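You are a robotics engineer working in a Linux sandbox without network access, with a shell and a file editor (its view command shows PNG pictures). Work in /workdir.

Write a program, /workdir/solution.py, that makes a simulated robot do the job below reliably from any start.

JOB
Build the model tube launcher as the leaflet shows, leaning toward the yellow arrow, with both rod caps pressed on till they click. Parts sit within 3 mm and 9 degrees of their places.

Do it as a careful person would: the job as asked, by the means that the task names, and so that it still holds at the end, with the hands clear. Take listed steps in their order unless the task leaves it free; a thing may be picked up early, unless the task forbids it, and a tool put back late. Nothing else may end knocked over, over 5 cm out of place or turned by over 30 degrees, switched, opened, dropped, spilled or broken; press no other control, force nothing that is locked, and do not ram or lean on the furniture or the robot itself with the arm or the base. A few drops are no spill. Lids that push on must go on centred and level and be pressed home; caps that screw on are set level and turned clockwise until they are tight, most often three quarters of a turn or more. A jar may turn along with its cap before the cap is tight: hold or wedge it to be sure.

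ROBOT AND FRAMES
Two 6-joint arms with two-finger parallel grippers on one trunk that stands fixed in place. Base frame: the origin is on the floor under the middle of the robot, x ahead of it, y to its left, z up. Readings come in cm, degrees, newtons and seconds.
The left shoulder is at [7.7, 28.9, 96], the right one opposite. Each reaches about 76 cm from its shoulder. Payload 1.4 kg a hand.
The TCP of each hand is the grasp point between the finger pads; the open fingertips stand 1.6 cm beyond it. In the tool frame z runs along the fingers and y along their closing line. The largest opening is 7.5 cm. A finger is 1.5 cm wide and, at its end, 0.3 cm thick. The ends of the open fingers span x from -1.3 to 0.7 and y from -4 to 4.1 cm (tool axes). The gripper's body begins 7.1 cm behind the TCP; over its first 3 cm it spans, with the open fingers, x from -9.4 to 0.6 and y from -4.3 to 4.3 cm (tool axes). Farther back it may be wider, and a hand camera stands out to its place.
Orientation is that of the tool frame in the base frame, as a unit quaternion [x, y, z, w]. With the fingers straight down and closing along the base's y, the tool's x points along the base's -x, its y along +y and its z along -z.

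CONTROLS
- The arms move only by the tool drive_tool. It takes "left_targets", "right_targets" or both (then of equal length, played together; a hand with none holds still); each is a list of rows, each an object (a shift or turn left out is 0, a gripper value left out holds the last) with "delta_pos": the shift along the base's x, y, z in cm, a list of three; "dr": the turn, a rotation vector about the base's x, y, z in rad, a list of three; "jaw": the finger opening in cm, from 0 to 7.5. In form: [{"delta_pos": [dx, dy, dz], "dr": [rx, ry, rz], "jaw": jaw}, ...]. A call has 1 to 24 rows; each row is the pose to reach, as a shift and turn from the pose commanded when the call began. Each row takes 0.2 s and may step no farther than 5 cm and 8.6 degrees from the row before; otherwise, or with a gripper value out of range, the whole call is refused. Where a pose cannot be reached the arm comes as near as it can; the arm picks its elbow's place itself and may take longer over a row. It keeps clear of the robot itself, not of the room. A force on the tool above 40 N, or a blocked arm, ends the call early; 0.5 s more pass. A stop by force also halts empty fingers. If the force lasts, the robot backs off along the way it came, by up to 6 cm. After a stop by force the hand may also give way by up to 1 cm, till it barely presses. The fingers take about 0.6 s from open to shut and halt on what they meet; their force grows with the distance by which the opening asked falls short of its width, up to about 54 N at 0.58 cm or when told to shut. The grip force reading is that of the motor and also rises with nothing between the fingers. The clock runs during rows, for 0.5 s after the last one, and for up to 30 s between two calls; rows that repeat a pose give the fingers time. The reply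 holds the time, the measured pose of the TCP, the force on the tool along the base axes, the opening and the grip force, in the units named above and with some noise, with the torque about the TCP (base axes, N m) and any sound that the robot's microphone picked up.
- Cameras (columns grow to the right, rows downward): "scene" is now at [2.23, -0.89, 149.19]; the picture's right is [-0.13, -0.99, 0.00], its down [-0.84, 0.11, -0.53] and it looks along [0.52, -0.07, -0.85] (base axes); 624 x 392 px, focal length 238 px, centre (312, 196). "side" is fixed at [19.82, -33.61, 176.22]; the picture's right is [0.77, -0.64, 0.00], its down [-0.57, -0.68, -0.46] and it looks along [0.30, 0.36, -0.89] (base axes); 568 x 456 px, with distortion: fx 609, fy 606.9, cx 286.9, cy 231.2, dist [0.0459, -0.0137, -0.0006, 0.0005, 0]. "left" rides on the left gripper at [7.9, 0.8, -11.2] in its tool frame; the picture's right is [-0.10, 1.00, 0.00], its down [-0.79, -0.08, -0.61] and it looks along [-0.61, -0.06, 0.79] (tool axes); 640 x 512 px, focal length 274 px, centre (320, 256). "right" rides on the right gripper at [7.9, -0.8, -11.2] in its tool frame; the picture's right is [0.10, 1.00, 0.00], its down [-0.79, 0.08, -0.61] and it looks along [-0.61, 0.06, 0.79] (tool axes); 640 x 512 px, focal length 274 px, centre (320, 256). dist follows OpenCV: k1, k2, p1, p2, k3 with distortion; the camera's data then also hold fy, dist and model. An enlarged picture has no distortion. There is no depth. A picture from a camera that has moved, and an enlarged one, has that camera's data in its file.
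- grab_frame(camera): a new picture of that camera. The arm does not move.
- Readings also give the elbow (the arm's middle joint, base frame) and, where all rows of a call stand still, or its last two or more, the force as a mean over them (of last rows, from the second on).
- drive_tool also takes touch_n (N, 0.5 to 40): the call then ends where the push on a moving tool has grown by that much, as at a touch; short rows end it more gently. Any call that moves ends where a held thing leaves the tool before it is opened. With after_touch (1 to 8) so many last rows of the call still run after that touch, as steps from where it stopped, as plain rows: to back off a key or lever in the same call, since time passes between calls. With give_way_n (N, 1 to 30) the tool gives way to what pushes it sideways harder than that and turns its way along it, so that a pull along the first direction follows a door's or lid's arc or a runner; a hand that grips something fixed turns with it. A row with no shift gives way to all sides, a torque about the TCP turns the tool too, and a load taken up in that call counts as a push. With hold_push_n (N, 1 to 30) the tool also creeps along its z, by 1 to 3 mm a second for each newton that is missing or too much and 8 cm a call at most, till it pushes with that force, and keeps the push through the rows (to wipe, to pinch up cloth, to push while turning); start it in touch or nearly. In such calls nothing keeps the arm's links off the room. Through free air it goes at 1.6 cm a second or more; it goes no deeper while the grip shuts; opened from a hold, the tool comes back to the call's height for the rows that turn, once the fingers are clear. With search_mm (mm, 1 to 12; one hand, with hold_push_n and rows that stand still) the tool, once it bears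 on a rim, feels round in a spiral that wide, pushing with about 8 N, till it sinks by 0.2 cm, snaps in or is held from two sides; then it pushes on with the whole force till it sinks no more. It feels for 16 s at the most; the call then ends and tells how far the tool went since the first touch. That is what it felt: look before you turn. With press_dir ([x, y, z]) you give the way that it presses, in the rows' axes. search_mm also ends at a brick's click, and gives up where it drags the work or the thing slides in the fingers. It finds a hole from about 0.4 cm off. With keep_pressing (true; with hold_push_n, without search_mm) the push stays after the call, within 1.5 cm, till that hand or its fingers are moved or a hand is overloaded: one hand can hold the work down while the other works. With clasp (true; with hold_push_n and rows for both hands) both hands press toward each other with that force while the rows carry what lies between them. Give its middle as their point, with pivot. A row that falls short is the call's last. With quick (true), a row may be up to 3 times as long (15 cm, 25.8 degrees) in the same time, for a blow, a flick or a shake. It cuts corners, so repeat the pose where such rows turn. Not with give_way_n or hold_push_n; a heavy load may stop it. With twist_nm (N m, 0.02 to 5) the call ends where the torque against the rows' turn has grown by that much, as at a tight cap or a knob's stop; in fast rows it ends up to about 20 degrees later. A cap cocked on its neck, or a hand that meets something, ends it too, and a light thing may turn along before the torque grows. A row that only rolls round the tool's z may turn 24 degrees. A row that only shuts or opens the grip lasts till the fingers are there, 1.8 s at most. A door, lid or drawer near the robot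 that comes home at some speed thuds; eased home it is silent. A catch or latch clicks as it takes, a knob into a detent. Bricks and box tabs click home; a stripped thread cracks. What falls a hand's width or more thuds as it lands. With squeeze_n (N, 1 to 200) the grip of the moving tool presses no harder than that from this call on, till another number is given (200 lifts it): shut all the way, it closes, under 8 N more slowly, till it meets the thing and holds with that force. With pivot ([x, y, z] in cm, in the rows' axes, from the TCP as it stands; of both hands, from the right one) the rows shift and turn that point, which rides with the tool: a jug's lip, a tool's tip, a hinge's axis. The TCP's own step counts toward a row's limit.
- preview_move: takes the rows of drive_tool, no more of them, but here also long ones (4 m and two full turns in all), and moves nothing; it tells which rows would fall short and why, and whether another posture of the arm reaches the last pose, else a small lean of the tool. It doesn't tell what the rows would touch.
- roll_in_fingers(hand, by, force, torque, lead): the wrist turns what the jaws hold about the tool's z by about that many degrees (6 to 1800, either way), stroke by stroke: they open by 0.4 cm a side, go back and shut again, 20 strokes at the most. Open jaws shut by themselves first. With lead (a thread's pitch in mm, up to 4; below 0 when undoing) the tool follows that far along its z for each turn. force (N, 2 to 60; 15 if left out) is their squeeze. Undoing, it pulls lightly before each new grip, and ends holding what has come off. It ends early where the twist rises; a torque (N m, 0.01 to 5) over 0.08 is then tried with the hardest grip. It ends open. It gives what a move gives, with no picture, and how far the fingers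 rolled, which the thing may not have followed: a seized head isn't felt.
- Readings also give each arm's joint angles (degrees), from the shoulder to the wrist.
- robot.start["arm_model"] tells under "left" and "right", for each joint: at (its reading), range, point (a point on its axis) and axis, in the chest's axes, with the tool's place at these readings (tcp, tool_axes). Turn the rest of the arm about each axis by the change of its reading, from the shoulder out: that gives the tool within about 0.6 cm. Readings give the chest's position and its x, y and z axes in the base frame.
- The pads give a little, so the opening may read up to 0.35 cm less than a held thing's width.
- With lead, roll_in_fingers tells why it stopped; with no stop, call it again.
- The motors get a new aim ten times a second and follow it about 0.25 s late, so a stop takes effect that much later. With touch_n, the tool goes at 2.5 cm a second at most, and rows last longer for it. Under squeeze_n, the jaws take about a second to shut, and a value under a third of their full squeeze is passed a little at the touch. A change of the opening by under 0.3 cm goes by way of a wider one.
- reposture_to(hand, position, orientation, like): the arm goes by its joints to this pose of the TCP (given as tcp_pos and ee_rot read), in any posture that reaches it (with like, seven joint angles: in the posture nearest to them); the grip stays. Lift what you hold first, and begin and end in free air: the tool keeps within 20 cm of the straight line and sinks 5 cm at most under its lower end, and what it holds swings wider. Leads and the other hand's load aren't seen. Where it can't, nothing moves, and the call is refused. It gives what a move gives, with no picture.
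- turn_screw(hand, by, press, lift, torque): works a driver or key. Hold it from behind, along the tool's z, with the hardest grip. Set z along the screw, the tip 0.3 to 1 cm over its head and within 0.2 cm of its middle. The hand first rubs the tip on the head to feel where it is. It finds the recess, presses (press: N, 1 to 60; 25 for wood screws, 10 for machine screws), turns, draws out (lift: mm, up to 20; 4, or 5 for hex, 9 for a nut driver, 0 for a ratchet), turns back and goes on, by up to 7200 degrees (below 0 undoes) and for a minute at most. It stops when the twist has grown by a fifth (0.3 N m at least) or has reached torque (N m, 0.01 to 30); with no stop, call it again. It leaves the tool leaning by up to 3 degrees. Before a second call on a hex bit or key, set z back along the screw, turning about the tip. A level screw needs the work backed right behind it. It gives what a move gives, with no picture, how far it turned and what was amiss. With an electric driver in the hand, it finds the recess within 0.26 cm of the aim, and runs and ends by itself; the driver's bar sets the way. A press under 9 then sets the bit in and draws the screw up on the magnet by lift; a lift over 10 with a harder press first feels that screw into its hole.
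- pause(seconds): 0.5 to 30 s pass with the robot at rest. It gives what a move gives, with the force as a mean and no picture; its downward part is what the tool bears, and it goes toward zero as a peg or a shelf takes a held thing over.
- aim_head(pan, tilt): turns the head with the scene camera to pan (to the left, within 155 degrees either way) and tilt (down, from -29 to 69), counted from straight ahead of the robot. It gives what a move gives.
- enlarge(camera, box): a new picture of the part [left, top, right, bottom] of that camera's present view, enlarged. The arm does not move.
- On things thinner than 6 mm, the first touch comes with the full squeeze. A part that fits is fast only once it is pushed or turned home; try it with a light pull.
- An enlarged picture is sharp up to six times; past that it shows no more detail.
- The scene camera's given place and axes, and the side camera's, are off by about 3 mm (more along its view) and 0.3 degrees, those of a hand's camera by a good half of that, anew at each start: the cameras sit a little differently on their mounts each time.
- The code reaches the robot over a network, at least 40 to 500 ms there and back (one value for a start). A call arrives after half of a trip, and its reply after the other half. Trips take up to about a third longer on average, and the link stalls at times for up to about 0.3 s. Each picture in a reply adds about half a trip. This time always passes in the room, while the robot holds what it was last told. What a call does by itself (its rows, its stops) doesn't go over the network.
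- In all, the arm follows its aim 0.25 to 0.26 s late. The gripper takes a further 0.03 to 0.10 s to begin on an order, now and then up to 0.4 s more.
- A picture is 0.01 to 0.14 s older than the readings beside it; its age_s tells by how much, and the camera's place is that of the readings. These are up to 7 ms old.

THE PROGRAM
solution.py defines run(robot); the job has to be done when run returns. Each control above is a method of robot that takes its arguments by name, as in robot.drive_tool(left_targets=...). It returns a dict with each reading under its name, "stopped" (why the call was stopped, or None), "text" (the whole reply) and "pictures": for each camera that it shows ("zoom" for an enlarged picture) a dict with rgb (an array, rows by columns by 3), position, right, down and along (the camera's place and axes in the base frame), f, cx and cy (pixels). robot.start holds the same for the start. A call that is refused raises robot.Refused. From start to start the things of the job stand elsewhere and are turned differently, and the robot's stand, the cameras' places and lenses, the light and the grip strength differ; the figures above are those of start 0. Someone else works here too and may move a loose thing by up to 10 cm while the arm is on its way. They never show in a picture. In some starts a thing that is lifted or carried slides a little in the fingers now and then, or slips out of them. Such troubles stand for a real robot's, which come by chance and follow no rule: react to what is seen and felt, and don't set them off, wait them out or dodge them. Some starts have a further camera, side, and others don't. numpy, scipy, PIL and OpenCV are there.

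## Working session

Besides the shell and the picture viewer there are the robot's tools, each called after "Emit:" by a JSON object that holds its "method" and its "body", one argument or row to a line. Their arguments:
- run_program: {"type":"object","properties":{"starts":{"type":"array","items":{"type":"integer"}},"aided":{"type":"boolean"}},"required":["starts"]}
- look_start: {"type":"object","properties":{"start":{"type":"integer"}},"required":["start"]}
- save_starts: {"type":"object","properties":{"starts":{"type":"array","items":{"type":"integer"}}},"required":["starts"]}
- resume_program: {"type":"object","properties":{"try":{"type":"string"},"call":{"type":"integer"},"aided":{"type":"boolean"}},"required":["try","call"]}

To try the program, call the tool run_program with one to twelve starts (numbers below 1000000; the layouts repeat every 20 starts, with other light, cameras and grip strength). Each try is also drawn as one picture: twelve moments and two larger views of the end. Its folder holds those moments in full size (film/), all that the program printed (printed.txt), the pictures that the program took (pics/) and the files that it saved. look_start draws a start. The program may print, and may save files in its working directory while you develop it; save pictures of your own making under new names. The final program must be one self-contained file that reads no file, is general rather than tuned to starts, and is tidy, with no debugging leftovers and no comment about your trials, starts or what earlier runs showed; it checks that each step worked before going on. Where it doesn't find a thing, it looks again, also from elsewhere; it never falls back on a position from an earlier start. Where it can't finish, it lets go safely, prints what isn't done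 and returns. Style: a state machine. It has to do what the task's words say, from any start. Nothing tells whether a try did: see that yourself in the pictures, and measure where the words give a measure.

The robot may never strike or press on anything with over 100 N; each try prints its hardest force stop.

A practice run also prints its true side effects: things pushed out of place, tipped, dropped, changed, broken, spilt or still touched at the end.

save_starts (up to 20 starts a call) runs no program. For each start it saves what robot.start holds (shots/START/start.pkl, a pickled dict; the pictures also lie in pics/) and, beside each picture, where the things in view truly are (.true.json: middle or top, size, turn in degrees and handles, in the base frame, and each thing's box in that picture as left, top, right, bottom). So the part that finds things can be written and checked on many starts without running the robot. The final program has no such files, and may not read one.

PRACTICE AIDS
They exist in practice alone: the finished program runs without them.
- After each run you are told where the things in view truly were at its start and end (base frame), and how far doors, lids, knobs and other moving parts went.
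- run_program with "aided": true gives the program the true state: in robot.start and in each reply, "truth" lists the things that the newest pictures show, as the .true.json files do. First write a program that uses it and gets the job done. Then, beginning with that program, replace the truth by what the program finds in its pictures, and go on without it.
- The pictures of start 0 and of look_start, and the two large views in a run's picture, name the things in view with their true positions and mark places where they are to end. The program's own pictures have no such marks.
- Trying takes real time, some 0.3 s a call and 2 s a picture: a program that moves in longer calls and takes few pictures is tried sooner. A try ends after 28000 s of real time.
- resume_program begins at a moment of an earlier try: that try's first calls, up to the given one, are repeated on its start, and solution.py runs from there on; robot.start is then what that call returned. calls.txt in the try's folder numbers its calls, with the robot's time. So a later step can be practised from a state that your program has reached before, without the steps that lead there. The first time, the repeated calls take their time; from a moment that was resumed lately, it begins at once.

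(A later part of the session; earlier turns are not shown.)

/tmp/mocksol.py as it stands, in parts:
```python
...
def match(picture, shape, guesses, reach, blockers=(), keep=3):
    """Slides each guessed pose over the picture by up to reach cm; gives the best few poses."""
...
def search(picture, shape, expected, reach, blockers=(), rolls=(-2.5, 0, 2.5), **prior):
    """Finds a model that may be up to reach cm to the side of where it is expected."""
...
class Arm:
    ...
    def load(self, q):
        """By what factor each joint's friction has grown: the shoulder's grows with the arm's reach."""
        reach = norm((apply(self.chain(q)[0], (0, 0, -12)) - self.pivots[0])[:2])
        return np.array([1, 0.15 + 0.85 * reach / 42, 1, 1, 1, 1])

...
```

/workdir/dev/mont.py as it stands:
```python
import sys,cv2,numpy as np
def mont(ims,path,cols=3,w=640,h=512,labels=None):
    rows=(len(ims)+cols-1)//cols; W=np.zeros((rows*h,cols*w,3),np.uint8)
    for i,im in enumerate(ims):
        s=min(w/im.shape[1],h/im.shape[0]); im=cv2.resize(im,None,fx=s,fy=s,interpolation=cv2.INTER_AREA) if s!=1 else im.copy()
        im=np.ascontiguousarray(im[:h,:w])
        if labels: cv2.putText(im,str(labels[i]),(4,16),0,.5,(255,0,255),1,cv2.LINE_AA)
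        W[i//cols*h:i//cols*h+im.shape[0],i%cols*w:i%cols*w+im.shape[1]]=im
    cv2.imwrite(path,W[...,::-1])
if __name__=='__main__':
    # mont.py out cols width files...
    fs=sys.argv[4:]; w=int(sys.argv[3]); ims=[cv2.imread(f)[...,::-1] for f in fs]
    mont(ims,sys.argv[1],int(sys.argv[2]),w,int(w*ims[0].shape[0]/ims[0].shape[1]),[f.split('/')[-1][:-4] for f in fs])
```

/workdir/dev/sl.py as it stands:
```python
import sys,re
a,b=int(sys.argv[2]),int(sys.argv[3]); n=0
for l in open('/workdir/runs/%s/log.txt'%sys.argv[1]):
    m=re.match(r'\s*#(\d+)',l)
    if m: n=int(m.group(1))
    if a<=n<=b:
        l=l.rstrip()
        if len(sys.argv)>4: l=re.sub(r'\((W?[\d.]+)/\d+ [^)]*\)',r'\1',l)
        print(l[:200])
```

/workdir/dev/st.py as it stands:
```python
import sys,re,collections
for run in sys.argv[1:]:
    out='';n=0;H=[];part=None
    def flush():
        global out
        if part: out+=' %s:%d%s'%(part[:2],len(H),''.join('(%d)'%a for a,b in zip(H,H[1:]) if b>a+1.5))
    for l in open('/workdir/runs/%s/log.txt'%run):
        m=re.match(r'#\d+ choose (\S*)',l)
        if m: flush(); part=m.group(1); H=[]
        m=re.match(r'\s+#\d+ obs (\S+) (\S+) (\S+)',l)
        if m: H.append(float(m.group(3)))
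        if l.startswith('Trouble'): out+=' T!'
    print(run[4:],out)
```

```bash
cd /workdir; python3 dev/sl.py 019_start32 175 420 s | cut -c1-130 | head -190
```

```text
#176 carry open 1.49
  #179 obs 0.3 3.0 38.6 r 0.3 0.8 0.2  0.89 0.63 h0.95
  #181 obs -0.1 1.6 15.6 r 0.1 0.1 -0.2  0.92 0.64 h0.92
  #183 obs 0.2 0.7 7.4 r 0.6 0.1 0.5  0.91 0.68 h0.92
  #185 obs 0.2 0.1 2.0 r 0.4 -0.2 0.4  0.91 0.67 h0.97
#185 press
  #186 push [ 1.71  4.76 -8.63] felt None
  #187 heard 'snap'
  #187 push [  2.60   6.13 -11.16] felt None
  #188 push [ 0.00  0.00  0.00] felt None
  #191 check  0.68 h0.95 0.93
#191 choose red tube t=399
  #193 see -28.0 2.6 -46.7 r -0.7 0.0 0.3  0.95
  #195 see -6.4 1.9 -9.2 r -0.6 -0.2 0.0  0.96
#198 carry open 1.15
  #201 obs -1.9 1.3 71.2 r -0.4 -0.2 0.4  sl0.3 0.82 sw-0.2 0.65 h0.98
  #203 obs 0.4 -0.1 50.4 r 0.5 -0.6 0.6  sl-0.3 0.82 sw-0.4 0.67 h0.97
  #205 obs -0.9 -0.5 42.3 r -0.1 0.2 0.1  sl0.0 0.80 0.67 h0.95
  #207 obs -1.1 -0.3 17.3 r 0.0 0.1 0.2  sl0.0 0.80 0.64 h0.92
  #209 obs -0.1 1.0 5.9 r 0.3 0.1 0.2  sl-0.6 0.70 0.63 h0.88
  #211 obs -0.3 -0.6 1.8 r 0.5 -0.5 0.7  sl-0.6 0.72 0.67 h0.94
  #213 obs -0.1 -0.5 2.0 r 0.5 0.1 1.3  sl-0.6 0.75 0.66 h0.91
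  #215 obs 0.2 -0.2 1.8 r 0.3 -0.3 0.7  sl-0.6 0.63 0.67 h0.95
  #217 obs 0.3 -0.3 1.9 r 0.1 -0.1 1.0  sl-0.3 0.72 0.67 h0.93
  #219 obs 0.4 -0.2 1.8 r 0.4 -0.3 0.6  sl-0.6 0.69 0.66 h0.95
  #221 obs 0.6 -0.1 1.8 r 0.6 -0.4 0.8  sl-0.3 0.72 0.65 h0.93
  #223 obs 0.5 -0.1 1.9 r 0.5 -0.2 0.8  sl-0.6 0.70 0.60 h0.93
  #225 obs 0.8 -0.1 1.6 r 0 -0.4 0.6  sl-0.6 0.71 0.61 h0.93
  #227 obs 0.7 0.1 1.8 r 0.0 -0.3 0.4  sl-0.6 0.70 0.61 h0.93
  #229 obs 0.5 0.1 1.6 r 0 0.1 0.0  sl-0.6 0.70 0.62 h0.93
  #231 obs 0.5 0.2 1.5 r 0.2 0.1 0.3  sl-0.6 0.66 0.62 h0.91
  #234 check  0.68 h0.95 0.69 W0.41
#234 choose blue tube t=467
  #237 see -28.6 2.0 -47.2 r -0.3 -0.1 0.6  0.91
  #239 see -5.3 -2.1 -9.3 r 0.0 -0.2 0.3  0.86
#242 carry open 1.24
  #245 obs -2.0 0.7 72.7 r 0.3 1.1 0.1  sl0.3 0.80 sw1.0 0.58 h0.97
  #247 obs -0.4 0.3 49.7 r 0.3 0.1 0.3  sl0.0 0.81 sw-0.2 0.59 h0.93
  #249 obs -1.1 -0.3 40.9 r -1.0 0.5 -0.1  sl0.3 0.80 0.60 h0.94
  #251 obs -1.2 0.7 16.3 r 0.5 0 0  sl0.3 0.80 0.62 h0.94
  #253 obs 0.4 -0.1 6.7 r 0.2 -0.1 -0.2  sl0.3 0.81 0.60 h0.92
  #255 obs -0.6 1.0 1.8 r 0.1 0.2 0.1  sl0.3 0.79 0.63 h0.92
  #257 obs -0.5 1.0 1.8 r 0.1 0.1 0.2  sl0.0 0.79 0.62 h0.91
  #259 obs -0.5 1.0 1.8 r 0.1 0.0 0.1  sl0.3 0.74 0.61 h0.91
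  #261 obs -0.4 1.0 1.8 r 0.0 -0.1 0.1  sl0.3 0.74 0.62 h0.90
  #263 obs -0.4 0.9 1.8 r 0 -0.1 0.1  sl0.3 0.71 0.64 h0.92
  #265 obs -0.3 1.0 1.6 r 0 -0.2 0.0  sl0.0 0.75 0.65 h0.90
  #267 obs -0.3 0.8 1.9 r -0.2 -0.2 0.0  sl0.3 0.71 0.64 h0.90
  #269 obs -0.2 0.7 1.8 r -0.3 -0.3 0  sl0.3 0.77 0.64 h0.91
  #271 obs -0.1 0.6 1.7 r -0.4 -0.4 0.3  sl0.0 0.71 0.61 h0.89
  #273 obs -0.1 0.6 1.7 r -0.5 -0.3 0.2  sl0.0 0.70 0.62 h0.91
  #275 obs -0.1 0.6 1.7 r -0.5 -0.4 0.0  sl0.3 0.68 0.62 h0.91
  #277 obs -0.1 0.6 1.7 r -0.5 -0.4 0.2  sl0.3 0.75 0.61 h0.91
  #279 obs 0 0.7 1.7 r -0.6 -0.6 0.2  sl0.3 0.70 0.64 h0.91
  #281 obs 0 0.7 1.8 r -0.6 -0.6 0.3  sl0.3 0.68 0.63 h0.91
  #283 obs 0.1 0.7 1.7 r -0.4 -0.6 0.3  sl0.3 0.69 0.64 h0.91
  #285 obs 0.1 0.8 1.7 r -0.4 -0.7 0.3  sl0.3 0.73 0.63 h0.90
  #287 obs 0.1 0.8 1.8 r -0.3 -0.7 0.2  sl0.3 0.74 0.64 h0.91
  #289 obs 0.2 0.7 1.9 r -0.3 -0.5 0.1  sl0.6 0.78 0.62 h0.90
  #291 obs 0.1 0.8 1.8 r -0.2 -0.5 0.1  sl0.6 0.74 0.61 h0.91
  #293 obs 0.2 0.8 1.8 r -0.2 -0.6 0.1  sl0.6 0.76 0.62 h0.90
  #295 obs 0.2 0.8 1.8 r -0.1 -0.5 0  sl0.3 0.81 0.60 h0.90
  #297 obs 0.2 0.9 2.2 r 0 -0.5 0  sl0.3 0.78 0.61 h0.90
  #299 obs 0.2 0.9 2.3 r 0.1 -0.5 0  sl0.3 0.82 0.61 h0.91
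  #301 obs 0.3 1.1 2.3 r 0.2 -0.5 0.0  sl-0.3 0.82 0.61 h0.90
  #303 obs 0.3 1.1 2.5 r 0.3 -0.5 0.0  sl-0.3 0.75 0.59 h0.87
  #305 obs 0.2 1.1 3.0 r 0.3 -0.5 0.0  sl-0.6 0.73 0.63 h0.89
Trouble: the blue tube does not go in
#305 recover blue tube t=569 open 1.21
#306 carry open 1.21
  #308 obs 0.7 1.2 70.3 r 0.2 1.0 0.1  sl-0.9 0.76 sw-0.2 0.55 h0.89
  #310 obs -0.8 -1.3 49.8 r -0.3 0.2 -0.1  sl0.0 0.75 sw-0.0 0.59 h0.92
  #312 obs -0.5 -0.4 42.4 r -0.2 0.2 0.2  sl0.3 0.74 0.57 h0.89
  #314 obs -1.4 -0.6 16.3 r -0.2 0.2 0.2  sl0.3 0.65 0.62 h0.89
  #316 obs 0.2 -0.3 6.9 r -0.4 -1.7 -0.2  sl0.3 0.72 0.64 h0.87
  #318 obs -1.4 0.3 2.4 r 0.6 0.9 0.0  sl0.3 0.64 0.61 h0.85
  #320 obs -0.8 0.7 2.1 r 0.1 0.1 0.8  sl0.3 0.68 0.58 h0.83
  #322 obs -0.8 0.6 2.1 r 0 -0.2 0.8  sl0.3 0.73 0.57 h0.82
  #324 obs -1.1 0.3 2.5 r -0.3 -0.3 0.4  sl0.3 0.72 0.56 h0.90
  #326 obs -1.0 0.3 2.4 r -0.2 -0.3 0.5  sl0.3 0.75 0.57 h0.90
  #328 obs -0.5 0.7 2.2 r 0.1 -0.6 0.7  sl0.3 0.69 0.56 h0.83
  #330 obs -0.5 0.8 2.0 r 0.1 -0.4 0.4  sl0.3 0.61 0.58 h0.79
  #332 obs -0.4 0.4 2.2 r -0.2 -0.5 0.2  sl0.3 0.63 0.57 h0.84
  #334 obs -0.6 0.7 1.9 r 0.0 0.1 0.2  sl-0.3 0.59 0.57 h0.75
  #336 obs -0.3 0.8 2.0 r 0.1 -0.5 0.5  sl0.3 0.62 0.59 h0.81
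  #338 obs -0.4 0.7 1.7 r -0.1 -0.3 0.4  sl0.0 0.67 0.61 h0.76
  #340 obs -0.5 0.6 1.8 r -0.3 -0.1 0.3  sl0.0 0.62 0.58 h0.74
  #342 obs -0.4 0.6 1.7 r -0.2 -0.4 0.4  sl0.0 0.62 0.60 h0.76
  #344 obs -0.3 0.7 1.6 r -0.2 -0.6 0.5  sl0.0 0.62 0.59 h0.76
  #346 obs -0.3 0.7 1.6 r -0.1 -0.4 0.5  sl0.0 0.68 0.59 h0.71
  #348 obs -0.2 0.7 1.7 r 0.0 -0.6 0.5  sl0.0 0.70 0.58 h0.73
  #350 obs -0.2 0.5 2.0 r 0 -0.6 0.3  sl0.3 0.68 0.58 h0.78
  #352 obs -0.1 0.6 2.0 r 0.1 -0.6 0.3  sl0.3 0.77 0.58 h0.82
  #354 obs -0.3 0.5 2.2 r -0.1 -0.4 0.0  sl0.3 0.70 0.59 h0.83
  #356 obs -0.3 0.5 2.3 r 0 -0.4 0  sl0.3 0.68 0.57 h0.85
  #358 obs -0.2 0.5 2.5 r -0.1 -0.5 0.1  sl0.3 0.74 0.59 h0.86
  #360 obs -0.2 0.5 2.6 r -0.1 -0.5 0.2  sl0.3 0.74 0.58 h0.84
  #362 obs -0.2 0.4 2.6 r -0.3 -0.6 0.2  sl-0.6 0.75 0.60 h0.84
  #364 obs -0.1 0.5 2.6 r -0.1 -0.6 0.2  sl-0.3 0.70 0.59 h0.86
  #366 obs -0.2 0.6 2.7 r -0.1 -0.6 0.2  sl0.0 0.65 0.59 h0.84
  #368 obs -0.2 0.6 2.7 r -0.1 -0.4 0.3  sl0.0 0.70 0.60 h0.83
Trouble: the blue tube does not go in
#368 recover blue tube t=655 open 1.21
#369 carry open 1.21
  #371 obs 6.0 1.1 68.5 r 0.2 3.4 -0.1  sl-0.3 0.80 sw-0.4 0.58 h0.81
  #373 obs -0.6 -1.3 51.6 r -0.5 0.8 0.0  sl0.6 0.77 sw0.4 0.59 h0.88
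  #375 obs -1.2 1.0 41.6 r -0.5 0.3 -0.1  sl0.0 0.77 0.59 h0.91
  #377 obs -1.7 0.3 16.9 r 0 0.3 0.3  sl0.6 0.72 0.57 h0.89
  #379 obs -0.9 -1.0 12.8 r -0.8 -1.1 -0.3  sl0.3 0.74 0.62 h0.93
  #381 obs -0.4 -0.2 5.2 r -0.3 -2.0 0  sl0.0 0.67 0.49 h0.93
  #383 obs -0.7 0.2 3.4 r 0.3 -1.4 0.2  sl0.3 0.76 0.49 h0.93
  #385 obs -1.1 0 3.5 r -0.1 -0.9 0.5  sl0.3 0.59 0.53 h0.90
  #387 obs -0.9 -0.1 3.8 r -0.2 -1.1 0.3  sl0.0 0.61 0.50 h0.93
  #389 obs -1.0 -0.1 3.8 r -0.2 -1.0 0.3  sl-0.3 0.61 0.50 h0.91
  #391 obs -1.0 -0.1 3.9 r -0.1 -1.0 0.4  sl-0.3 0.60 0.48 h0.90
  #393 obs -1.0 -0.1 3.9 r -0.1 -1.0 0.4  sl-0.9 0.60 0.51 h0.92
  #395 obs -1.1 -0.1 3.0 r -0.1 -0.9 0.4  sl-1.2 0.66 0.51 h0.92
  #397 obs -1.0 0 3.7 r -0.1 -1.0 0.1  sl-0.3 0.60 0.49 h0.91
  #399 obs -0.9 -0.1 3.8 r -0.2 -1.0 0.1  sl-1.2 0.63 0.47 h0.92
  #401 obs -1.0 -0.2 3.9 r -0.3 -1.0 0.1  sl-1.2 0.65 0.50 h0.95
  #403 obs -0.9 0 3.9 r 0 -1.1 0.4  sl-1.2 0.72 0.47 h0.90
  #405 obs -0.8 0 3.9 r -0.1 -1.1 0.2  sl-1.2 0.64 0.48 h0.90
  #407 obs -0.8 0.2 3.1 r 0.2 -1.0 0.1  sl-0.9 0.65 0.48 h0.92
  #409 obs -0.9 0.2 3.1 r 0.2 -1.0 0  sl0.3 0.66 0.51 h0.94
  #411 obs -1.0 0.3 3.0 r 0.4 -0.8 0.0  sl0.3 0.66 0.54 h0.93
  #413 obs -0.8 0.5 3.1 r 0.6 -1.0 0.0  sl0.6 0.72 0.52 h0.90
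  #415 obs -1.1 0.3 3.0 r 0.4 -0.8 -0.2  sl0.3 0.66 0.52 h0.97
  #417 obs -1.2 0.7 3.5 r 0.9 -0.5 0.3  sl-0.3 0.66 0.56 h0.93
  #419 obs -1.0 -0.4 3.6 r -0.7 -0.9 -0.1  sl-0.3 0.69 0.59 h0.97
```

```bash
cd /workdir; python3 dev/st.py 019_start{27,28,29,30,31,32,33,34,35,36,37,39}; grep -n -B9 -A7 Trouble runs/019_start36/log.txt | cut -c1-190 | head -60; ls runs/019_start32/ | grep -v '^f[0-9]' | head -40
```

```text
start27  cr:5 br:7 sp:9 sp:6 gu:5 ro:7 ro:4 re:8 bl:7 re:14(46) bl:6 re:8(47) bl:7
start28  cr:4 br:9 sp:7 sp:5 gu:5 ro:5 ro:4 re:9(47) bl:6 re:6 bl:6 re:7 bl:7
start29  cr:4 br:6 sp:7(50) sp:8 gu:5 ro:5 ro:4 re:7 bl:6 re:7 bl:6 re:9(49) bl:6
start30  cr:5 br:7 sp:6 sp:8(50) gu:4 ro:4 ro:5 re:6 bl:6 re:6 bl:6 re:6 bl:8
start31  cr:4 br:7 sp:5 sp:7(48) gu:8(24)(23) ro:8(12) ro:4 re:6 bl:14 re:7 bl:6 re:7 bl:6
start32  cr:6(14) T! br:0 br:6 sp:6 sp:6 gu:4 ro:4 ro:4 re:16 T! T! T! T! bl:93(3)(2) T! re:23(51)(51)(50)(50)(50) T! bl:0 T! bl:0 T! bl:0 T! bl:0 T! bl:0 T! bl:0 T! bl:0 T!
start33  cr:5 br:7 sp:6 sp:5 gu:5 ro:4 ro:5 re:6 bl:11(47) re:6 bl:7 re:7 bl:6
start34  cr:5 br:7 sp:6(49) sp:5 gu:4 ro:4 ro:4 re:6 bl:11 re:6 bl:11 re:6 bl:8(47)
start35  cr:6 br:13(64)(62) sp:5 sp:10(47) gu:4 ro:6(14) ro:6(10) re:8 bl:8(47) re:6 bl:6 re:8 bl:6
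start36  cr:5 br:8 sp:5 sp:6 gu:5(25) ro:4 ro:4 re:6 bl:23(12) T! T! re:13(45)(45) bl:6 re:12(46)(48) bl:8
start37  cr:4 br:7 sp:8 sp:6 gu:4 ro:5 ro:4 re:13(47) bl:6 re:11(46) bl:6 re:6 bl:6
start39  cr:7(14) br:8 sp:6(50) sp:6 gu:7(2) ro:4 ro:5 re:6 bl:8 re:6 bl:6 re:8(49) bl:6
125-  #264 obs 1.0 0.3 1.5 r 0.0 -0.5 0.4  sl0.0 (0.71/52 0 0 0 r 0 0.0 0) (0.66/555 -1.0 -0.7 0.2 r -0.1 0.4 -0.2) h0.81
126-  #267 check  (0.61/458 -1.1 -0.7 -0.2 r 0.1 -1.1 -0.1) h0.86 (0.91/103 0 0.2 -1.3 r 0.1 0 0.0) 
127-#267 choose red tube t=500 
128-  #270 see -26.6 1.1 -46.7 r 0.1 -0.1 0.1  (0.95/134 0.6 -2.0 -2.1 r -0.2 0.0 0)
129-  #272 see -5.1 -2.1 -8.2 r 0 -0.4 0.0  (0.90/131 -0.6 1.9 0.3 r 0 0.2 0)
130-#275 carry open 1.18
131-  #278 obs -2.6 1.3 71.0 r 0.4 0.1 -0.2  sl-0.9 (0.81/103 -1.1 0.5 -0.2 r 0.3 0.0 0.0) sw-0.0 (0.61/477 0.3 -1.3 -0.5 r -0.3 0.0 -0.2) h0.92
132-  #280 obs -3.4 -1.5 45.8 r 0 0.7 0.5  sl0.0 (0.78/98 0 0 0.0 r 0.0 0.0 0.0) sw0.2 (0.58/523 -0.9 -0.4 0.4 r -0.3 0.1 -0.5) h0.84
133-  #282 obs -1.2 -1.7 45.1 r -0.2 0.3 0.2  sl0.3 (0.88/109 0 -0.1 -0.1 r -0.1 0.0 0.0) (0.47/437 4.5 0.4 1.4 r 0.1 -1.8 1.3) h0.45 (W0.50/439 -0.7 -0.2 -0.3 r -0.1 1.8 -0.7) h0.43
134:Trouble: the launcher is not seen where it should be
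135-#282 recover red tube t=533 open 1.18
136-#283 carry open 1.18
137-  #285 obs -1.9 -0.4 73.4 r -1.5 -0.3 -1.9  sl0.0 (0.88/112 -0.8 -0.2 0.3 r -0.1 0.0 0.0) sw-0.8 (0.56/431 1.4 -0.1 -0.4 r 0.1 -0.5 2.0) h0.93
138-  #287 obs 0 -1.1 48.5 r 0.3 0.0 0.2  sl0.0 (0.80/102 0 0 0.2 r 0 0.0 0) sw-0.0 (0.57/494 -1.3 -0.7 0.8 r -0.5 0.2 -0.7) h0.80
139-  #289 obs -0.1 -1.2 45.5 r 0.0 0 0.2  sl0.3 (0.85/107 0 -0.1 -0.1 r 0 0.0 0.0) (0.53/487 4.4 1.8 1.3 r 0.5 -2.0 0.9) h0.44 (W0.52/476 4.5 1.8 1.4 r 0.3 -1.9 1.2) h0.46
140:Trouble: the launcher is not seen where it should be
141-#289 recover red tube t=548 open 1.18
142-#290 carry open 1.18
143-  #292 obs -2.0 -0.4 73.4 r -0.7 0.2 -0.9  sl0.0 (0.81/105 -1.2 -0.1 0.4 r 0 0.0 0.0) sw-0.2 (0.56/429 1.5 0.7 -0.4 r 0.2 -0.4 0.9) h0.93
144-  #294 obs 0.3 -0.7 48.1 r 0.5 -0.5 0.5  sl0.3 (0.79/102 0 -0.1 0.1 r -0.1 0.0 0) sw-0.4 (0.56/483 -2.2 -1.0 0.8 r -0.6 0.4 -0.8) h0.77
145-  #296 obs -0.6 -0.5 44.3 r -0.6 -0.5 -0.3  sl0.3 (0.77/95 0 0 0 r 0.0 0.0 0) (0.58/512 0.4 0.7 -1.1 r 0.3 0.3 0.4) h0.87
146-  #298 obs 0.4 0.5 41.6 r 0.3 0 0.1  sl0.3 (0.74/91 0 0.1 0.3 r 0.1 0.0 0.0) (0.57/505 0.2 -0.1 0.6 r -0.2 -0.1 -0.1) h0.90
147-  #300 obs -1.3 -0.6 16.1 r -0.4 0.5 0.2  sl0.0 (0.74/69 0 -0.1 -0.2 r -0.1 0.0 0) (0.48/466 0.4 0.7 -0.2 r 0.1 -0.8 0.4) h0.90
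calls.txt
events.pkl
film
film.png
fits.pkl
log.pkl
log.txt
pics
printed.txt
solution.py
state018.pkl
state042.pkl
state049.pkl
state073.pkl
state098.pkl
state121.pkl
state142.pkl
state167.pkl
state191.pkl
state234.pkl
state437.pkl
state506.pkl
state510.pkl
state512.pkl
state514.pkl
state516.pkl
state518.pkl
state520.pkl
state522.pkl
```

```bash
cd /workdir; ls runs/019_start32/film | head -20; python3 dev/mont.py pics/m0.png 3 420 runs/019_start32/f{255,305,368,381,419,433}.jpg
```

```text
00_0s.png
01_36s.png
02_77s.png
03_120s.png
04_176s.png
05_227s.png
06_319s.png
07_405s.png
08_560s.png
09_778s.png
10_867s.png
11_986s.png[ WARN:0@0.024] global loadsave.cpp:275 findDecoder imread_('runs/019_start32/f433.jpg'): can't open/read file: check file path/integrity
Traceback (most recent call last):
  File "/workdir/dev/mont.py", line 12, in <module>
    fs=sys.argv[4:]; w=int(sys.argv[3]); ims=[cv2.imread(f)[...,::-1] for f in fs]
                                              ~~~~~~~~~~~~~^^^^^^^^^^
TypeError: 'NoneType' object is not subscriptable
```

```bash
cd /workdir; python3 dev/mont.py pics/m0.png 3 420 runs/019_start32/f{255,305,368,381,419}.jpg runs/019_start36/f282.jpg
```

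```text
(no output)
```

View /workdir/pics/m0.png

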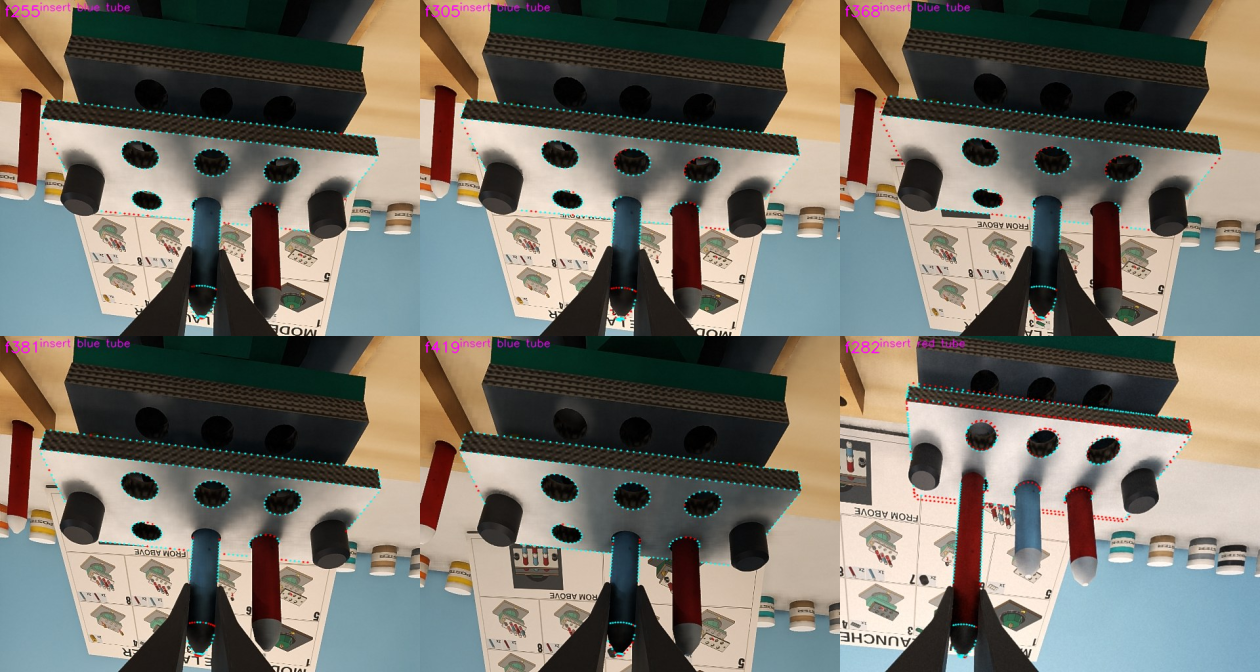

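```bash
cd /workdir; cat > dev/slides.py <<'E'
import re,glob,sys
for f in sorted(glob.glob('/workdir/runs/0*_start*/log.txt')):
    run=f.split('/')[-2]
    if int(run[:3])<int(sys.argv[1]): continue
    part=None; out=[]; k=0
    for l in open(f):
        m=re.match(r'#\d+ choose (\S*)',l)
        if m: part=m.group(1); k=0
        m=re.match(r'\s+#(\d+) obs \S+ \S+ (\S+)',l)
        if not m: continue
        k+=1
        sl=re.search(r'sl(\S+)',l); sw=re.search(r'sw(\S+)',l)
        if sl:
            if abs(float(sl.group(1)))>1.9 or (sw and abs(float(sw.group(1)))>2.5): out.append('%s#%s/%d sl%s sw%s'%(part[:2],m.group(1),k,sl.group(1),sw and sw.group(1)))
        else:
            g=re.search(r'\(W?[\d.]+/\d+ (\S+) (\S+) (\S+) r (\S+) (\S+) (\S+)\)',l)
            if g and k<=1:
                v=[float(x) for x in g.groups()]
                if max(map(abs,v[:3]))>3.5 or max(map(abs,v[3:]))>4: out.append('%s#%s/%d %s'%(part[:2],m.group(1),k,v))
    print(run,'; '.join(out)[:260])
E
python3 dev/slides.py 17; cat dev/raw.py dev/t_check.py | head -60
```

```text
017_start13 
017_start14 cr#28/1 [-1.3, 0.6, -6.7, -0.2, 3.7, -0.8]
017_start15 cr#31/1 [-0.8, -1.2, -4.5, -0.4, 2.8, -1.8]
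017_start16 cr#31/1 [-1.0, 0.6, -8.2, 0.1, 2.5, -1.1]; re#276/1 [-3.3, -3.7, -9.6, -2.2, 1.8, 0.0]
018_start17 cr#30/1 [-0.4, 0.4, -7.3, -0.3, 1.4, -1.4]
018_start18 cr#29/1 [-0.5, 0.0, -5.6, -0.1, 1.6, -1.0]; bl#342/1 [-5.0, -0.3, -0.2, -0.1, 3.4, 0.0]
018_start19 
018_start20 cr#29/1 [0.2, 0.1, -6.7, -0.4, -1.0, -1.2]
018_start21 cr#29/1 [-0.9, 0.5, -7.9, -0.2, 2.4, -0.6]; re#236/1 [-0.4, 0.0, 5.9, 0.1, 0.1, 0.0]
018_start22 cr#29/1 [-0.8, -0.5, -7.8, -0.2, 2.3, -1.3]
018_start23 cr#31/1 [-0.5, -0.2, -8.1, -0.2, 1.5, -0.6]
018_start24 cr#29/1 [-0.6, -0.1, -8.2, -0.2, 1.4, -0.5]
018_start25 cr#28/1 [-0.7, 0.6, -7.2, 0.0, 2.1, -1.0]; br#52/1 [0.2, -1.3, -4.3, 0.9, 0.0, 0.0]; bl#356/1 [-6.1, -0.2, -0.6, -0.1, 4.0, 0.0]
018_start26 cr#29/1 [-1.0, -1.1, -7.6, -0.1, 2.6, -1.3]; re#212/1 [-4.1, -0.4, 0.1, -0.3, 2.7, 0.0]
019_start27 cr#29/1 [-0.7, 0.3, -7.7, -0.1, 2.1, -0.8]; re#208/2 sl0.3 sw4.6
019_start28 cr#29/1 [0.1, 0.3, -6.6, -0.2, -0.7, -0.9]
019_start29 cr#29/1 [-1.0, -0.6, -7.9, 0.0, 2.8, -1.0]
019_start30 re#295/1 sl2.4 sw-0.8
019_start31 cr#29/1 [-0.7, -0.7, -7.6, -0.3, 1.8, -1.1]
019_start32 cr#29/1 [-0.6, -0.5, -8.0, -0.2, 1.3, -1.3]; br#60/1 [-1.3, 0.5, -4.6, 0.2, 9.7, 0.2]; re#448/1 sl-3.6 sw0.6; re#450/2 sl-0.3 sw4.0; re#453/3 sl-0.9 sw4.8; re#456/4 sl-0.6 sw-7.4; re#459/5 sl0.3 sw3.6; re#461/6 sl-0.6 sw5.2; re#464/7 sl-0.3 sw-10.8; re#466/8 s
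019_start33 cr#29/1 [-0.6, -0.4, -8.3, 0.4, 1.8, -1.2]
019_start34 cr#29/1 [-1.5, 0.8, -6.8, -0.4, 4.2, -1.4]
019_start35 cr#29/1 [-0.9, -1.1, -7.1, -0.1, 2.2, -1.2]; re#276/1 sl2.1 sw-0.0; re#323/1 sl3.0 sw-0.6
019_start36 cr#29/1 [-0.8, 0.7, -7.9, -0.1, 2.1, -0.7]; bl#377/1 sl2.1 sw-1.2
019_start37 cr#29/1 [-1.0, 0.1, -8.9, 0.0, 2.4, -1.2]; bl#342/1 sl2.4 sw-1.4
019_start39 bl#293/6 sl-2.1 swNone; bl#345/6 sl-2.7 swNone
import sys,glob,json,cv2,numpy as np
def raws(run):
    calls=[int(l.split()[0]) for l in open(run+'/calls.txt') if l.split()[-1]=='enlarge']
    fs=sorted(glob.glob(run+'/pics/*_zoom.png'))
    return dict(zip(calls[::-1],fs[::-1]))
def load(f):
    j=json.load(open(f[:-4]+'.json')); j['rgb']=cv2.imread(f)[...,::-1].copy(); return j
from lib import *
import types
steps=leaflet()
for run in sys.argv[1:]:
    F=pickle.load(open(f'/workdir/runs/{run}/fits.pkl','rb')); R=raws('/workdir/runs/'+run)
    for c in sorted({f['call'] for f in F if f['state'].startswith('check')}):
        f=[x for x in F if x['call']==c]; b=f[0]['built']; pic=Picture(load(R[c])); pic.camera=f[0]['camera']; pic.blockers=[(hand_shape(f[0]['opening']),inv(f[0]['eye']),.12)]
        host=[x for x in f if x['stack']][-1]; L=pic.camera@host['seen']
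        if b>1: h=f[f.index(host)+1 if False else [i for i,x in enumerate(f) if x is host][0]+1]; L=pic.camera@h['seen']@inv(steps[4 if b>6 else 0].seat)
        out=''
        for n in (b,b+1):
            if n>12: continue
            step=steps[n]; kind=step.kind; seat=L@step.seat; st=assembled(steps[:n]) if n else Shape().add(MOUNT.shape, shift(z=-PEG_FOOT))
            options = dict(blockers=[(st, L, -0.05)],sigma=(1, 0.3, 0.05, 0.03, 0.1, 0.4) if kind.round else doubt(kind, 3, 0.3))
            fit = locate(pic, kind.shape, [seat], 0.5, **options)
            hi = locate(pic, kind.shape, [seat @ shift(z=z) for z in np.arange(0.5, step.mouths[0] + 0.3, 0.4)], **options)
            d=lambda x:'%.2f/%d z%.1f xy%.1f c%.1f'%(x.share,x.count,(inv(seat)@x.place)[2,3]*10,norm((inv(seat)@x.place)[:2,3])*10,shows(pic, apply(x.seen, kind.marks), kind.colour))
            out+='%s %-6s %s | %s   '%('NEG' if n>b else '',kind.name[:6],d(fit),d(hi))
        print(c,out)
```

```bash
cd /workdir; python3 dev/sl.py 019_start37 18 42 | cut -c1-170; python3 dev/sl.py 019_start32 18 75 | cut -c1-150;  python3 dev/mont.py pics/m0.png 2 620 runs/019_start37/f0{24,29}.jpg; ls runs/019_start37/f0[23]*
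```

```text
#18 choose cradle t=50
  #21 see -15.7 8.5 -46.0 r -0.1 0.1 -0.3  (0.97/354 0.5 -1.1 -0.8 r 0 -0.2 -0.4)
  #23 see -2.5 1.0 -8.4 r 0.3 0.1 -0.3  (0.98/311 0.2 0 -0.3 r 0 0 -0.1)
#26 carry open 4.98
  #29 obs -0.7 2.0 28.5 r 0.6 2.2 -1.1  (0.96/285 -1.0 0.1 -8.9 r 0.0 2.4 -1.2) (0.99/137 -0.8 -1.8 0.4 r -0.6 0 -0.1)
  #31 obs -0.4 0.4 19.4 r 0.1 0.1 0.4  (0.96/287 0.1 0 -0.1 r 0.0 -0.1 0.0) (0.99/149 1.2 0.7 0.3 r 0.1 -0.1 0.1)
  #33 obs 0.3 0 10.0 r 0.2 0.0 0.2  (0.97/291 0 0 0 r 0 0 0) (0.96/156 -0.3 0 -0.6 r 0 0.1 0)
  #35 obs 0.2 0 0.2 r 0.1 0.0 0.1  (0.97/289 0 0 0 r 0.0 0 0) (0.92/161 0.1 0.1 0.0 r 0.0 0 0.1)
  #38 check  (0.99/118 -0.6 0 0.5 r 0.0 0.1 0) (0.98/358 0.1 0 0.3 r 0.1 0 0.1)
#38 choose breech plate t=101
  #41 see -11.7 0.3 -33.7 r -0.4 -0.1 -0.1  (0.98/320 1.2 2.3 -1.6 r 0 -0.1 -0.1)
#18 choose cradle t=49
  #21 see -16.1 7.0 -46.9 r -0.2 0.0 -0.5  (0.97/356 1.8 -0.1 -1.4 r 0.2 0.1 -0.2)
  #23 see -3.2 2.8 -10.3 r -0.2 0.0 -0.3  (0.98/314 0.1 -0.1 -0.3 r 0 0.0 0.0)
#26 carry open 4.96
  #29 obs -1.7 -1.4 30.5 r 0 1.5 -1.2  (0.99/291 -0.6 -0.5 -8.0 r -0.2 1.3 -1.3) (1.00/128 -0.3 0.3 0.5 r -0.1 0.0 0)
  #31 obs -1.2 -0.7 18.3 r -0.2 0.3 0.0  (0.97/285 0 0 0 r 0.0 -0.1 0.0) (0.97/153 0 -1.0 0.3 r 0.0 -0.1 -0.1)
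  #33 obs -2.3 -0.1 14.2 r -0.1 0.3 0.0  (0.96/284 0 0 0 r 0.0 0 0.0) (0.96/151 0 0 -0.8 r 0 0.1 0.0)
  #35 obs -1.2 -0.3 19.4 r 0 0.2 -0.1  (0.97/286 0 0 0 r 0 0 0) (0.98/155 -0.3 0.1 0.4 r 0.0 0.1 0)
  #37 obs -0.2 -0.3 8.6 r 0.1 0.0 -0.1  (0.95/280 0 0 0 r 0.0 0 0.0) (0.94/157 0.2 -0.2 -0.1 r -0.1 -0.1 0.0)
  #39 obs -0.1 -0.3 0.2 r 0.0 0 -0.1  (0.95/282 0 0 0 r 0.0 0 0.0) (0.92/165 0 -0.1 -0.2 r 0 0 0.0)
  #42 check  (0.99/135 -0.1 0.1 0.7 r 0 0.0 0.0) (0.97/354 -0.1 -0.3 0.3 r 0.0 0.0 0)
#42 choose breech plate t=102
  #45 see -8.9 0.1 -32.9 r -0.4 -0.1 -0.3  (0.14/43 -13.9 -4.3 19.8 r -2.0 0.4 -2.2) (W0.21/65 -29.5 -2.7 18.2 r -0.3 0.1 0.3)
Trouble: the breech plate is not where it was
#45 recover breech plate t=110 open 7.50
#45 survey
   loose {'rod cap': [[43.9, -21.2, 75.1, 0], [44.0, -26.7, 75.1, 0]], 'guide plate': [[42.9, 21.7, 75.0, 0]], 'spacer': [[43.9, -15.7, 75.1, 0], [43.
#49 choose breech plate t=120
  #52 see -4.6 -0.3 -24.6 r 0.6 0.2 -0.5  (1.00/325 1.9 -1.2 1.5 r 0.0 -0.4 -0.2)
  #54 see -4.7 3.7 -12.2 r -0.2 -0.1 -0.1  (0.99/324 -0.5 0.7 -2.6 r 0.1 0.1 0)
#57 carry open 5.55
  #60 obs -3.1 -1.2 82.7 r 0.1 10.2 0.1  (0.97/306 -1.3 0.5 -4.6 r 0.2 9.7 0.2) (0.98/175 1.0 0.9 0.3 r 0 -0.1 0.2)
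  #62 obs 1.0 0.4 66.7 r -0.2 0.2 0  (0.98/310 0 0 0 r 0 0.2 -0.1) (0.94/135 -0.5 -0.7 0.1 r 0 0.2 0.2)
  #64 obs -0.6 -0.4 57.9 r 0 0.0 0  (0.98/309 0 0 0.0 r 0 0 0) (0.98/129 0 0.5 -0.2 r 0.1 0.1 0)
  #66 obs 0.6 -0.6 38.3 r 0.2 -0.2 0  (0.98/289 0 0 0 r 0 0 0) (0.97/154 -0.2 -0.7 0.2 r -0.3 0.1 -0.2)
  #68 obs 0 -0.6 20.1 r -0.1 0.2 0.0  (0.99/290 0 0 0.0 r 0 0.0 0) (0.86/149 0.1 0 -0.3 r 0.0 -0.2 0)
  #70 obs -0.5 0 0.6 r -0.2 0.0 0  (0.99/265 0 0 0.0 r 0 -0.1 0.0) (0.86/126 -0.3 0.1 -0.4 r 0.0 0.1 0.0)
  #73 check  (0.82/142 0.2 -0.2 0.8 r 0 -0.1 0) (0.98/310 -0.5 -0.1 0 r 0 0 0)
#73 choose spacer t=171
runs/019_start37/f021.jpg
runs/019_start37/f023.jpg
runs/019_start37/f029.jpg
runs/019_start37/f031.jpg
runs/019_start37/f033.jpg
runs/019_start37/f035.jpg
runs/019_start37/f038.jpg[ WARN:0@0.007] global loadsave.cpp:275 findDecoder imread_('runs/019_start37/f024.jpg'): can't open/read file: check file path/integrity
Traceback (most recent call last):
  File "/workdir/dev/mont.py", line 12, in <module>
    fs=sys.argv[4:]; w=int(sys.argv[3]); ims=[cv2.imread(f)[...,::-1] for f in fs]
                                              ~~~~~~~~~~~~~^^^^^^^^^^
TypeError: 'NoneType' object is not subscriptable
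```

View /workdir/pics/m0.png

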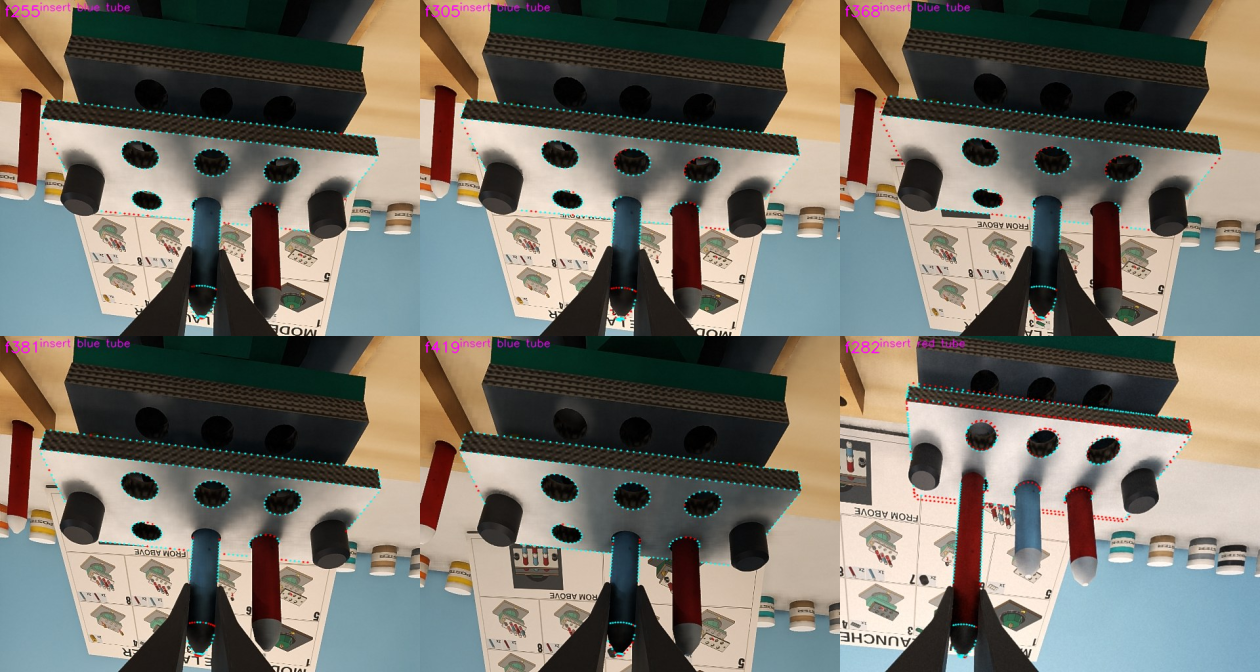

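```bash
cd /workdir; python3 dev/mont.py pics/m1.png 2 620 runs/019_start37/f0{23,29}.jpg
```

```text
(no output)
```

View /workdir/pics/m1.png

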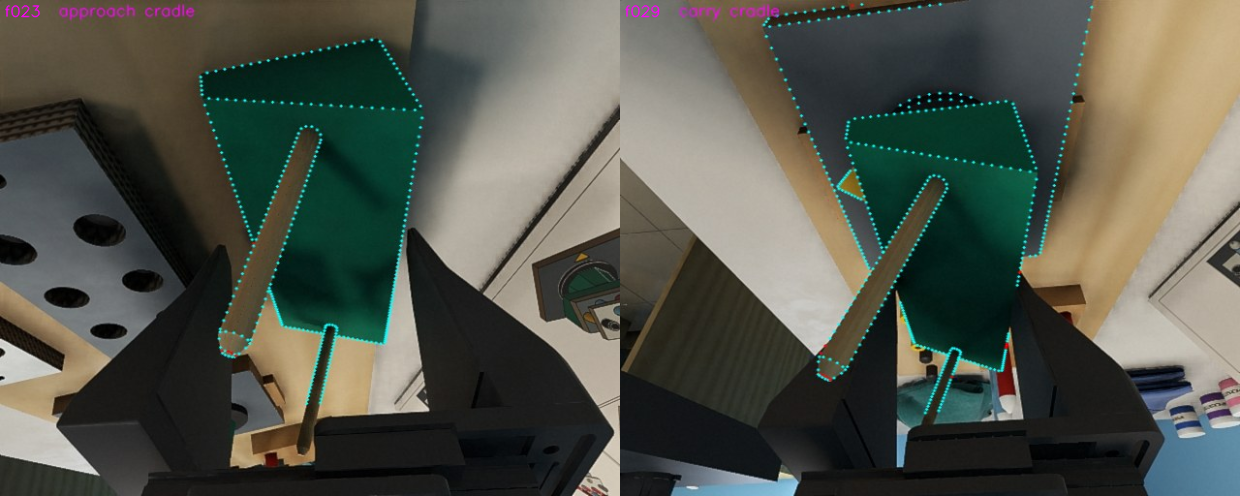

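```bash
cd /workdir; cat dev/jl.py; cat dev/lib.py; for s in 30 39 37; do python3 dev/sl.py 019_start$s 18 29 | cut -c1-150; done; python3 - <<'E'
import pickle,numpy as np
np.set_printoptions(precision=2,suppress=True,linewidth=170)
for s in (37,30):
  for e in pickle.load(open(f'/workdir/runs/019_start{s}/log.pkl','rb')):
    if 21<e['call']<28: r=e['r']; print(e['call'],e['state'],e['rows'],e['motor'],e['order']-e['motor'],r['left_tcp_pos'],r['left_ft_force'],r['left_opening'])
E
```

```text
import pickle,numpy as np,sys
np.set_printoptions(precision=1,suppress=True,linewidth=220,sign=' ',floatmode='fixed')
L=pickle.load(open('/workdir/runs/%s/log.pkl'%sys.argv[1],'rb'))
for l in L:
    if int(sys.argv[2])<=l['call']<=int(sys.argv[3]):
        s=l['side']; r=l['r']
        print(l['call'],s[0],'%2d'%l['rows'],l['state'][:7],'m',l['motor'],'o-m',l['order']-l['motor'],'c',l['fr'][:,0],np.array(r[s+'_tcp_pos']),'F',np.array(r.get(s+'_ft_force')),r[s+'_opening'],'j3 %.1f'%r[s+'_joint angles'][2] if abs(r[s+'_joint angles'][2])>.05 else '',r.get('heard') or '',(r.get('stopped') or '')[:40])
import sys,pickle,glob,json,os
src=''.join(open('/workdir/dev/'+f+'.py').read() for f in('p1_geom','p2_models','p3_fit','p4_arm','p5_find','p6_job'))
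exec(src)
from raw import raws,load
from mont import mont
np.set_printoptions(precision=2,suppress=True,linewidth=170)
def draw(pic,items,up=1,box=None):
    im=np.ascontiguousarray(np.clip(pic.rgb,0,255).astype(np.uint8))
    if up!=1: im=cv2.resize(im,None,fx=up,fy=up,interpolation=cv2.INTER_CUBIC)
    for shape,seen,bl in items:
        _,px,n=pic.edges(shape,seen,bl)
        if len(px):
            o,c=pic.edge_offsets(px,n,2)
            for (u,v),oo in zip((px+.5)*up-.5,o): cv2.circle(im,(int(round(u*16)),int(round(v*16))),16,(0,255,255) if abs(oo)<.9 else (255,255,0) if up>1 else (255,0,0),-1,cv2.LINE_AA,4)
    if box is not None:
        u,v,r=[int(a*up) for a in box]; im=im[max(v-r,0):v+r,max(u-r,0):u+r]
    return im
def stack(n,skip=()):
    s=Shape().add(CRADLE.shape)
    for i,st in enumerate(leaflet()[:n]):
        if i and i not in skip: s.add(st.kind.shape,st.seat)
    return s
def fmt(d): return '%s r %s'%(np.round(d[:3,3]*10,1),np.round(np.degrees(turn_vector(d)),1))
from scipy.spatial import cKDTree
def joint(FN,p,pics,seen,blocks=None,fixed=(),reaches=(6,4,3,2,2,2),prior=(3000,3000,3000,10,10,10)):
    names=list(p); sh=FN(p); blocks=blocks or [()]*len(pics); seen0=list(seen); tot=np.zeros(6*len(pics))
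    for reach in reaches:
        A=[];b=[];W=[]
        var=[]
        for nm in names: q=dict(p); q[nm]+=1e-4; var.append(FN(q))
        for j,pic in enumerate(pics):
            pts,px,n=pic.edges(sh,seen[j],blocks[j]); o,c=pic.edge_offsets(px,n,reach)
            pull=np.column_stack([n,-(n*pts[:,:2]).sum(1)/pts[:,2]])*pic.f/pts[:,2:]; pl=pull@seen[j][:3,:3]
            J=np.zeros((len(pts),len(names)+6*len(pics))); J[:,len(names)+6*j:][:,:6]=np.hstack([np.cross(apply(inv(seen[j]),pts),pl),pl])
            for a,nm in enumerate(names):
                p2=pic.edges(var[a],seen[j],blocks[j])[0]; d,ix=cKDTree(p2).query(pts)
                J[:,a]=np.where(d<1e-3,((p2[ix]-pts)*pull).sum(1)/1e-4,0)
            A.append(J);b.append(o);W.append(np.minimum(c/.08,1))
        A=np.vstack(A);b=np.concatenate(b);W=np.concatenate(W); x=np.zeros(A.shape[1])
        rg=np.array([30 if nm not in fixed else 1e8 for nm in names]+list(prior)*len(pics),float)
        for wd in np.array([1,.6,.4,.3])*reach:
            w=W/(1+((b-A@x)/wd)**2)**2; x=np.linalg.solve(A.T@(A*w[:,None])+np.diag(rg),A.T@(w*b)-rg*np.r_[np.zeros(len(names)),tot])
        tot+=x[len(names):]
        for a,nm in enumerate(names): p[nm]+=x[a]
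        for j in range(len(pics)): s=x[len(names)+6*j:][:6]; seen[j]=seen[j]@pose(turn(s[:3]),s[3:])
        sh=FN(p)
    print({n:round(float(v),3) for n,v in p.items()},'inl %.2f'%np.mean(abs(b-A@x)<.9)); return sh
#18 choose cradle t=49
  #21 see -12.3 -8.9 -38.7 r 2.0 0.7 -0.8  (0.96/349 3.6 0.5 -2.5 r 0 -0.1 -0.1)
  #23 see -3.4 2.8 -12.4 r -0.4 0.2 0.1  (0.97/317 0.3 -0.6 -0.6 r 0 0 0)
#26 carry open 5.04
  #29 obs -1.3 -1.6 37.4 r 0.0 3.7 -0.9  (0.94/272 -1.0 -1.3 -1.5 r -0.3 3.5 -0.8) (1.00/143 0.6 -1.1 0.3 r -0.3 -0.2 0)
#18 choose cradle t=50
  #21 see -18.8 0.1 -44.7 r 0.3 0.8 -0.3  (0.93/339 4.0 3.3 -0.8 r -0.3 -0.2 0.1)
  #23 see -5.6 3.2 -11.4 r -0.4 0.5 0.1  (0.97/316 -0.5 2.9 -0.7 r 0 0.1 0.2)
#26 carry open 5.00
  #29 obs -1.6 -1.4 38.9 r -0.2 2.9 -0.8  (0.98/278 -0.7 -0.7 -1.4 r -0.4 2.8 -0.8) (0.98/115 1.4 -0.6 0.1 r -0.4 -0.1 0.0)
#18 choose cradle t=50
  #21 see -15.7 8.5 -46.0 r -0.1 0.1 -0.3  (0.97/354 0.5 -1.1 -0.8 r 0 -0.2 -0.4)
  #23 see -2.5 1.0 -8.4 r 0.3 0.1 -0.3  (0.98/311 0.2 0 -0.3 r 0 0 -0.1)
#26 carry open 4.98
  #29 obs -0.7 2.0 28.5 r 0.6 2.2 -1.1  (0.96/285 -1.0 0.1 -8.9 r 0.0 2.4 -1.2) (0.99/137 -0.8 -1.8 0.4 r -0.6 0 -0.1)
22 approach cradle 10 [  6.53  62.02  56.24  48.93  70.73 -83.19] [ 0.3   1.46  1.17 -1.8  -0.04 -0.15] [60.16, 22.42, 78.03] [-1.8, 0.1, 1.5] 7.0
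24 approach cradle 5 [  6.51  62.47  57.19  47.1   70.8  -83.51] [ 0.02  1.83  0.91 -1.56 -0.09 -0.7 ] [60.31, 22.45, 77.29] [-0.5, 0.7, 2.0] 7.0
25 close cradle 3 [  6.4   61.88  57.21  47.4   70.63 -83.32] [ 0.11  0.23 -0.23 -0.49  0.16 -0.2 ] [60.35, 22.5, 77.8] [-0.8, 0.2, 2.6] 5.1
26 close cradle 8 [  6.44  59.8   53.91  52.79  70.69 -83.3 ] [-0.04 -2.65 -0.66  0.63 -0.07 -0.02] [60.39, 22.47, 80.94] [0.0, -0.5, -2.7] 4.98
27 carry cradle 14 [ 19.64  49.45  51.23  66.74  72.18 -70.  ] [ 0.11 -1.74 -0.06 -1.12  1.17  0.96] [53.74, 11.74, 90.29] [5.0, -2.4, 0.9] 4.98
22 approach cradle 11 [  6.6   65.54  47.57  55.1   71.29 -82.06] [-0.02  1.68  1.04 -1.48 -0.38 -0.08] [60.84, 22.44, 78.67] [-0.5, -0.4, 1.3] 6.99
24 approach cradle 5 [  6.64  66.65  48.51  53.45  71.3  -82.07] [-0.04  1.56  0.84 -1.42 -1.41  0.01] [60.71, 22.42, 77.29] [-0.5, 0.0, 3.1] 6.99
25 close cradle 3 [  6.69  66.4   48.43  53.66  71.28 -82.07] [-0.05 -0.21 -0.13 -0.42  0.01  0.  ] [60.74, 22.36, 77.55] [-1.1, 0.0, -0.6] 5.04
26 close cradle 8 [  6.66  64.52  45.19  58.79  71.28 -82.09] [ 0.03 -2.49 -1.31  1.11 -0.02  0.02] [60.72, 22.4, 80.56] [-0.8, 0.4, -2.4] 5.04
27 carry cradle 13 [ 20.21  47.39  55.03  63.02  72.4  -68.46] [ 0.02 -2.14  0.26 -1.53  1.44  1.17] [53.69, 11.25, 90.34] [4.5, -2.4, 0.2] 5.04
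```

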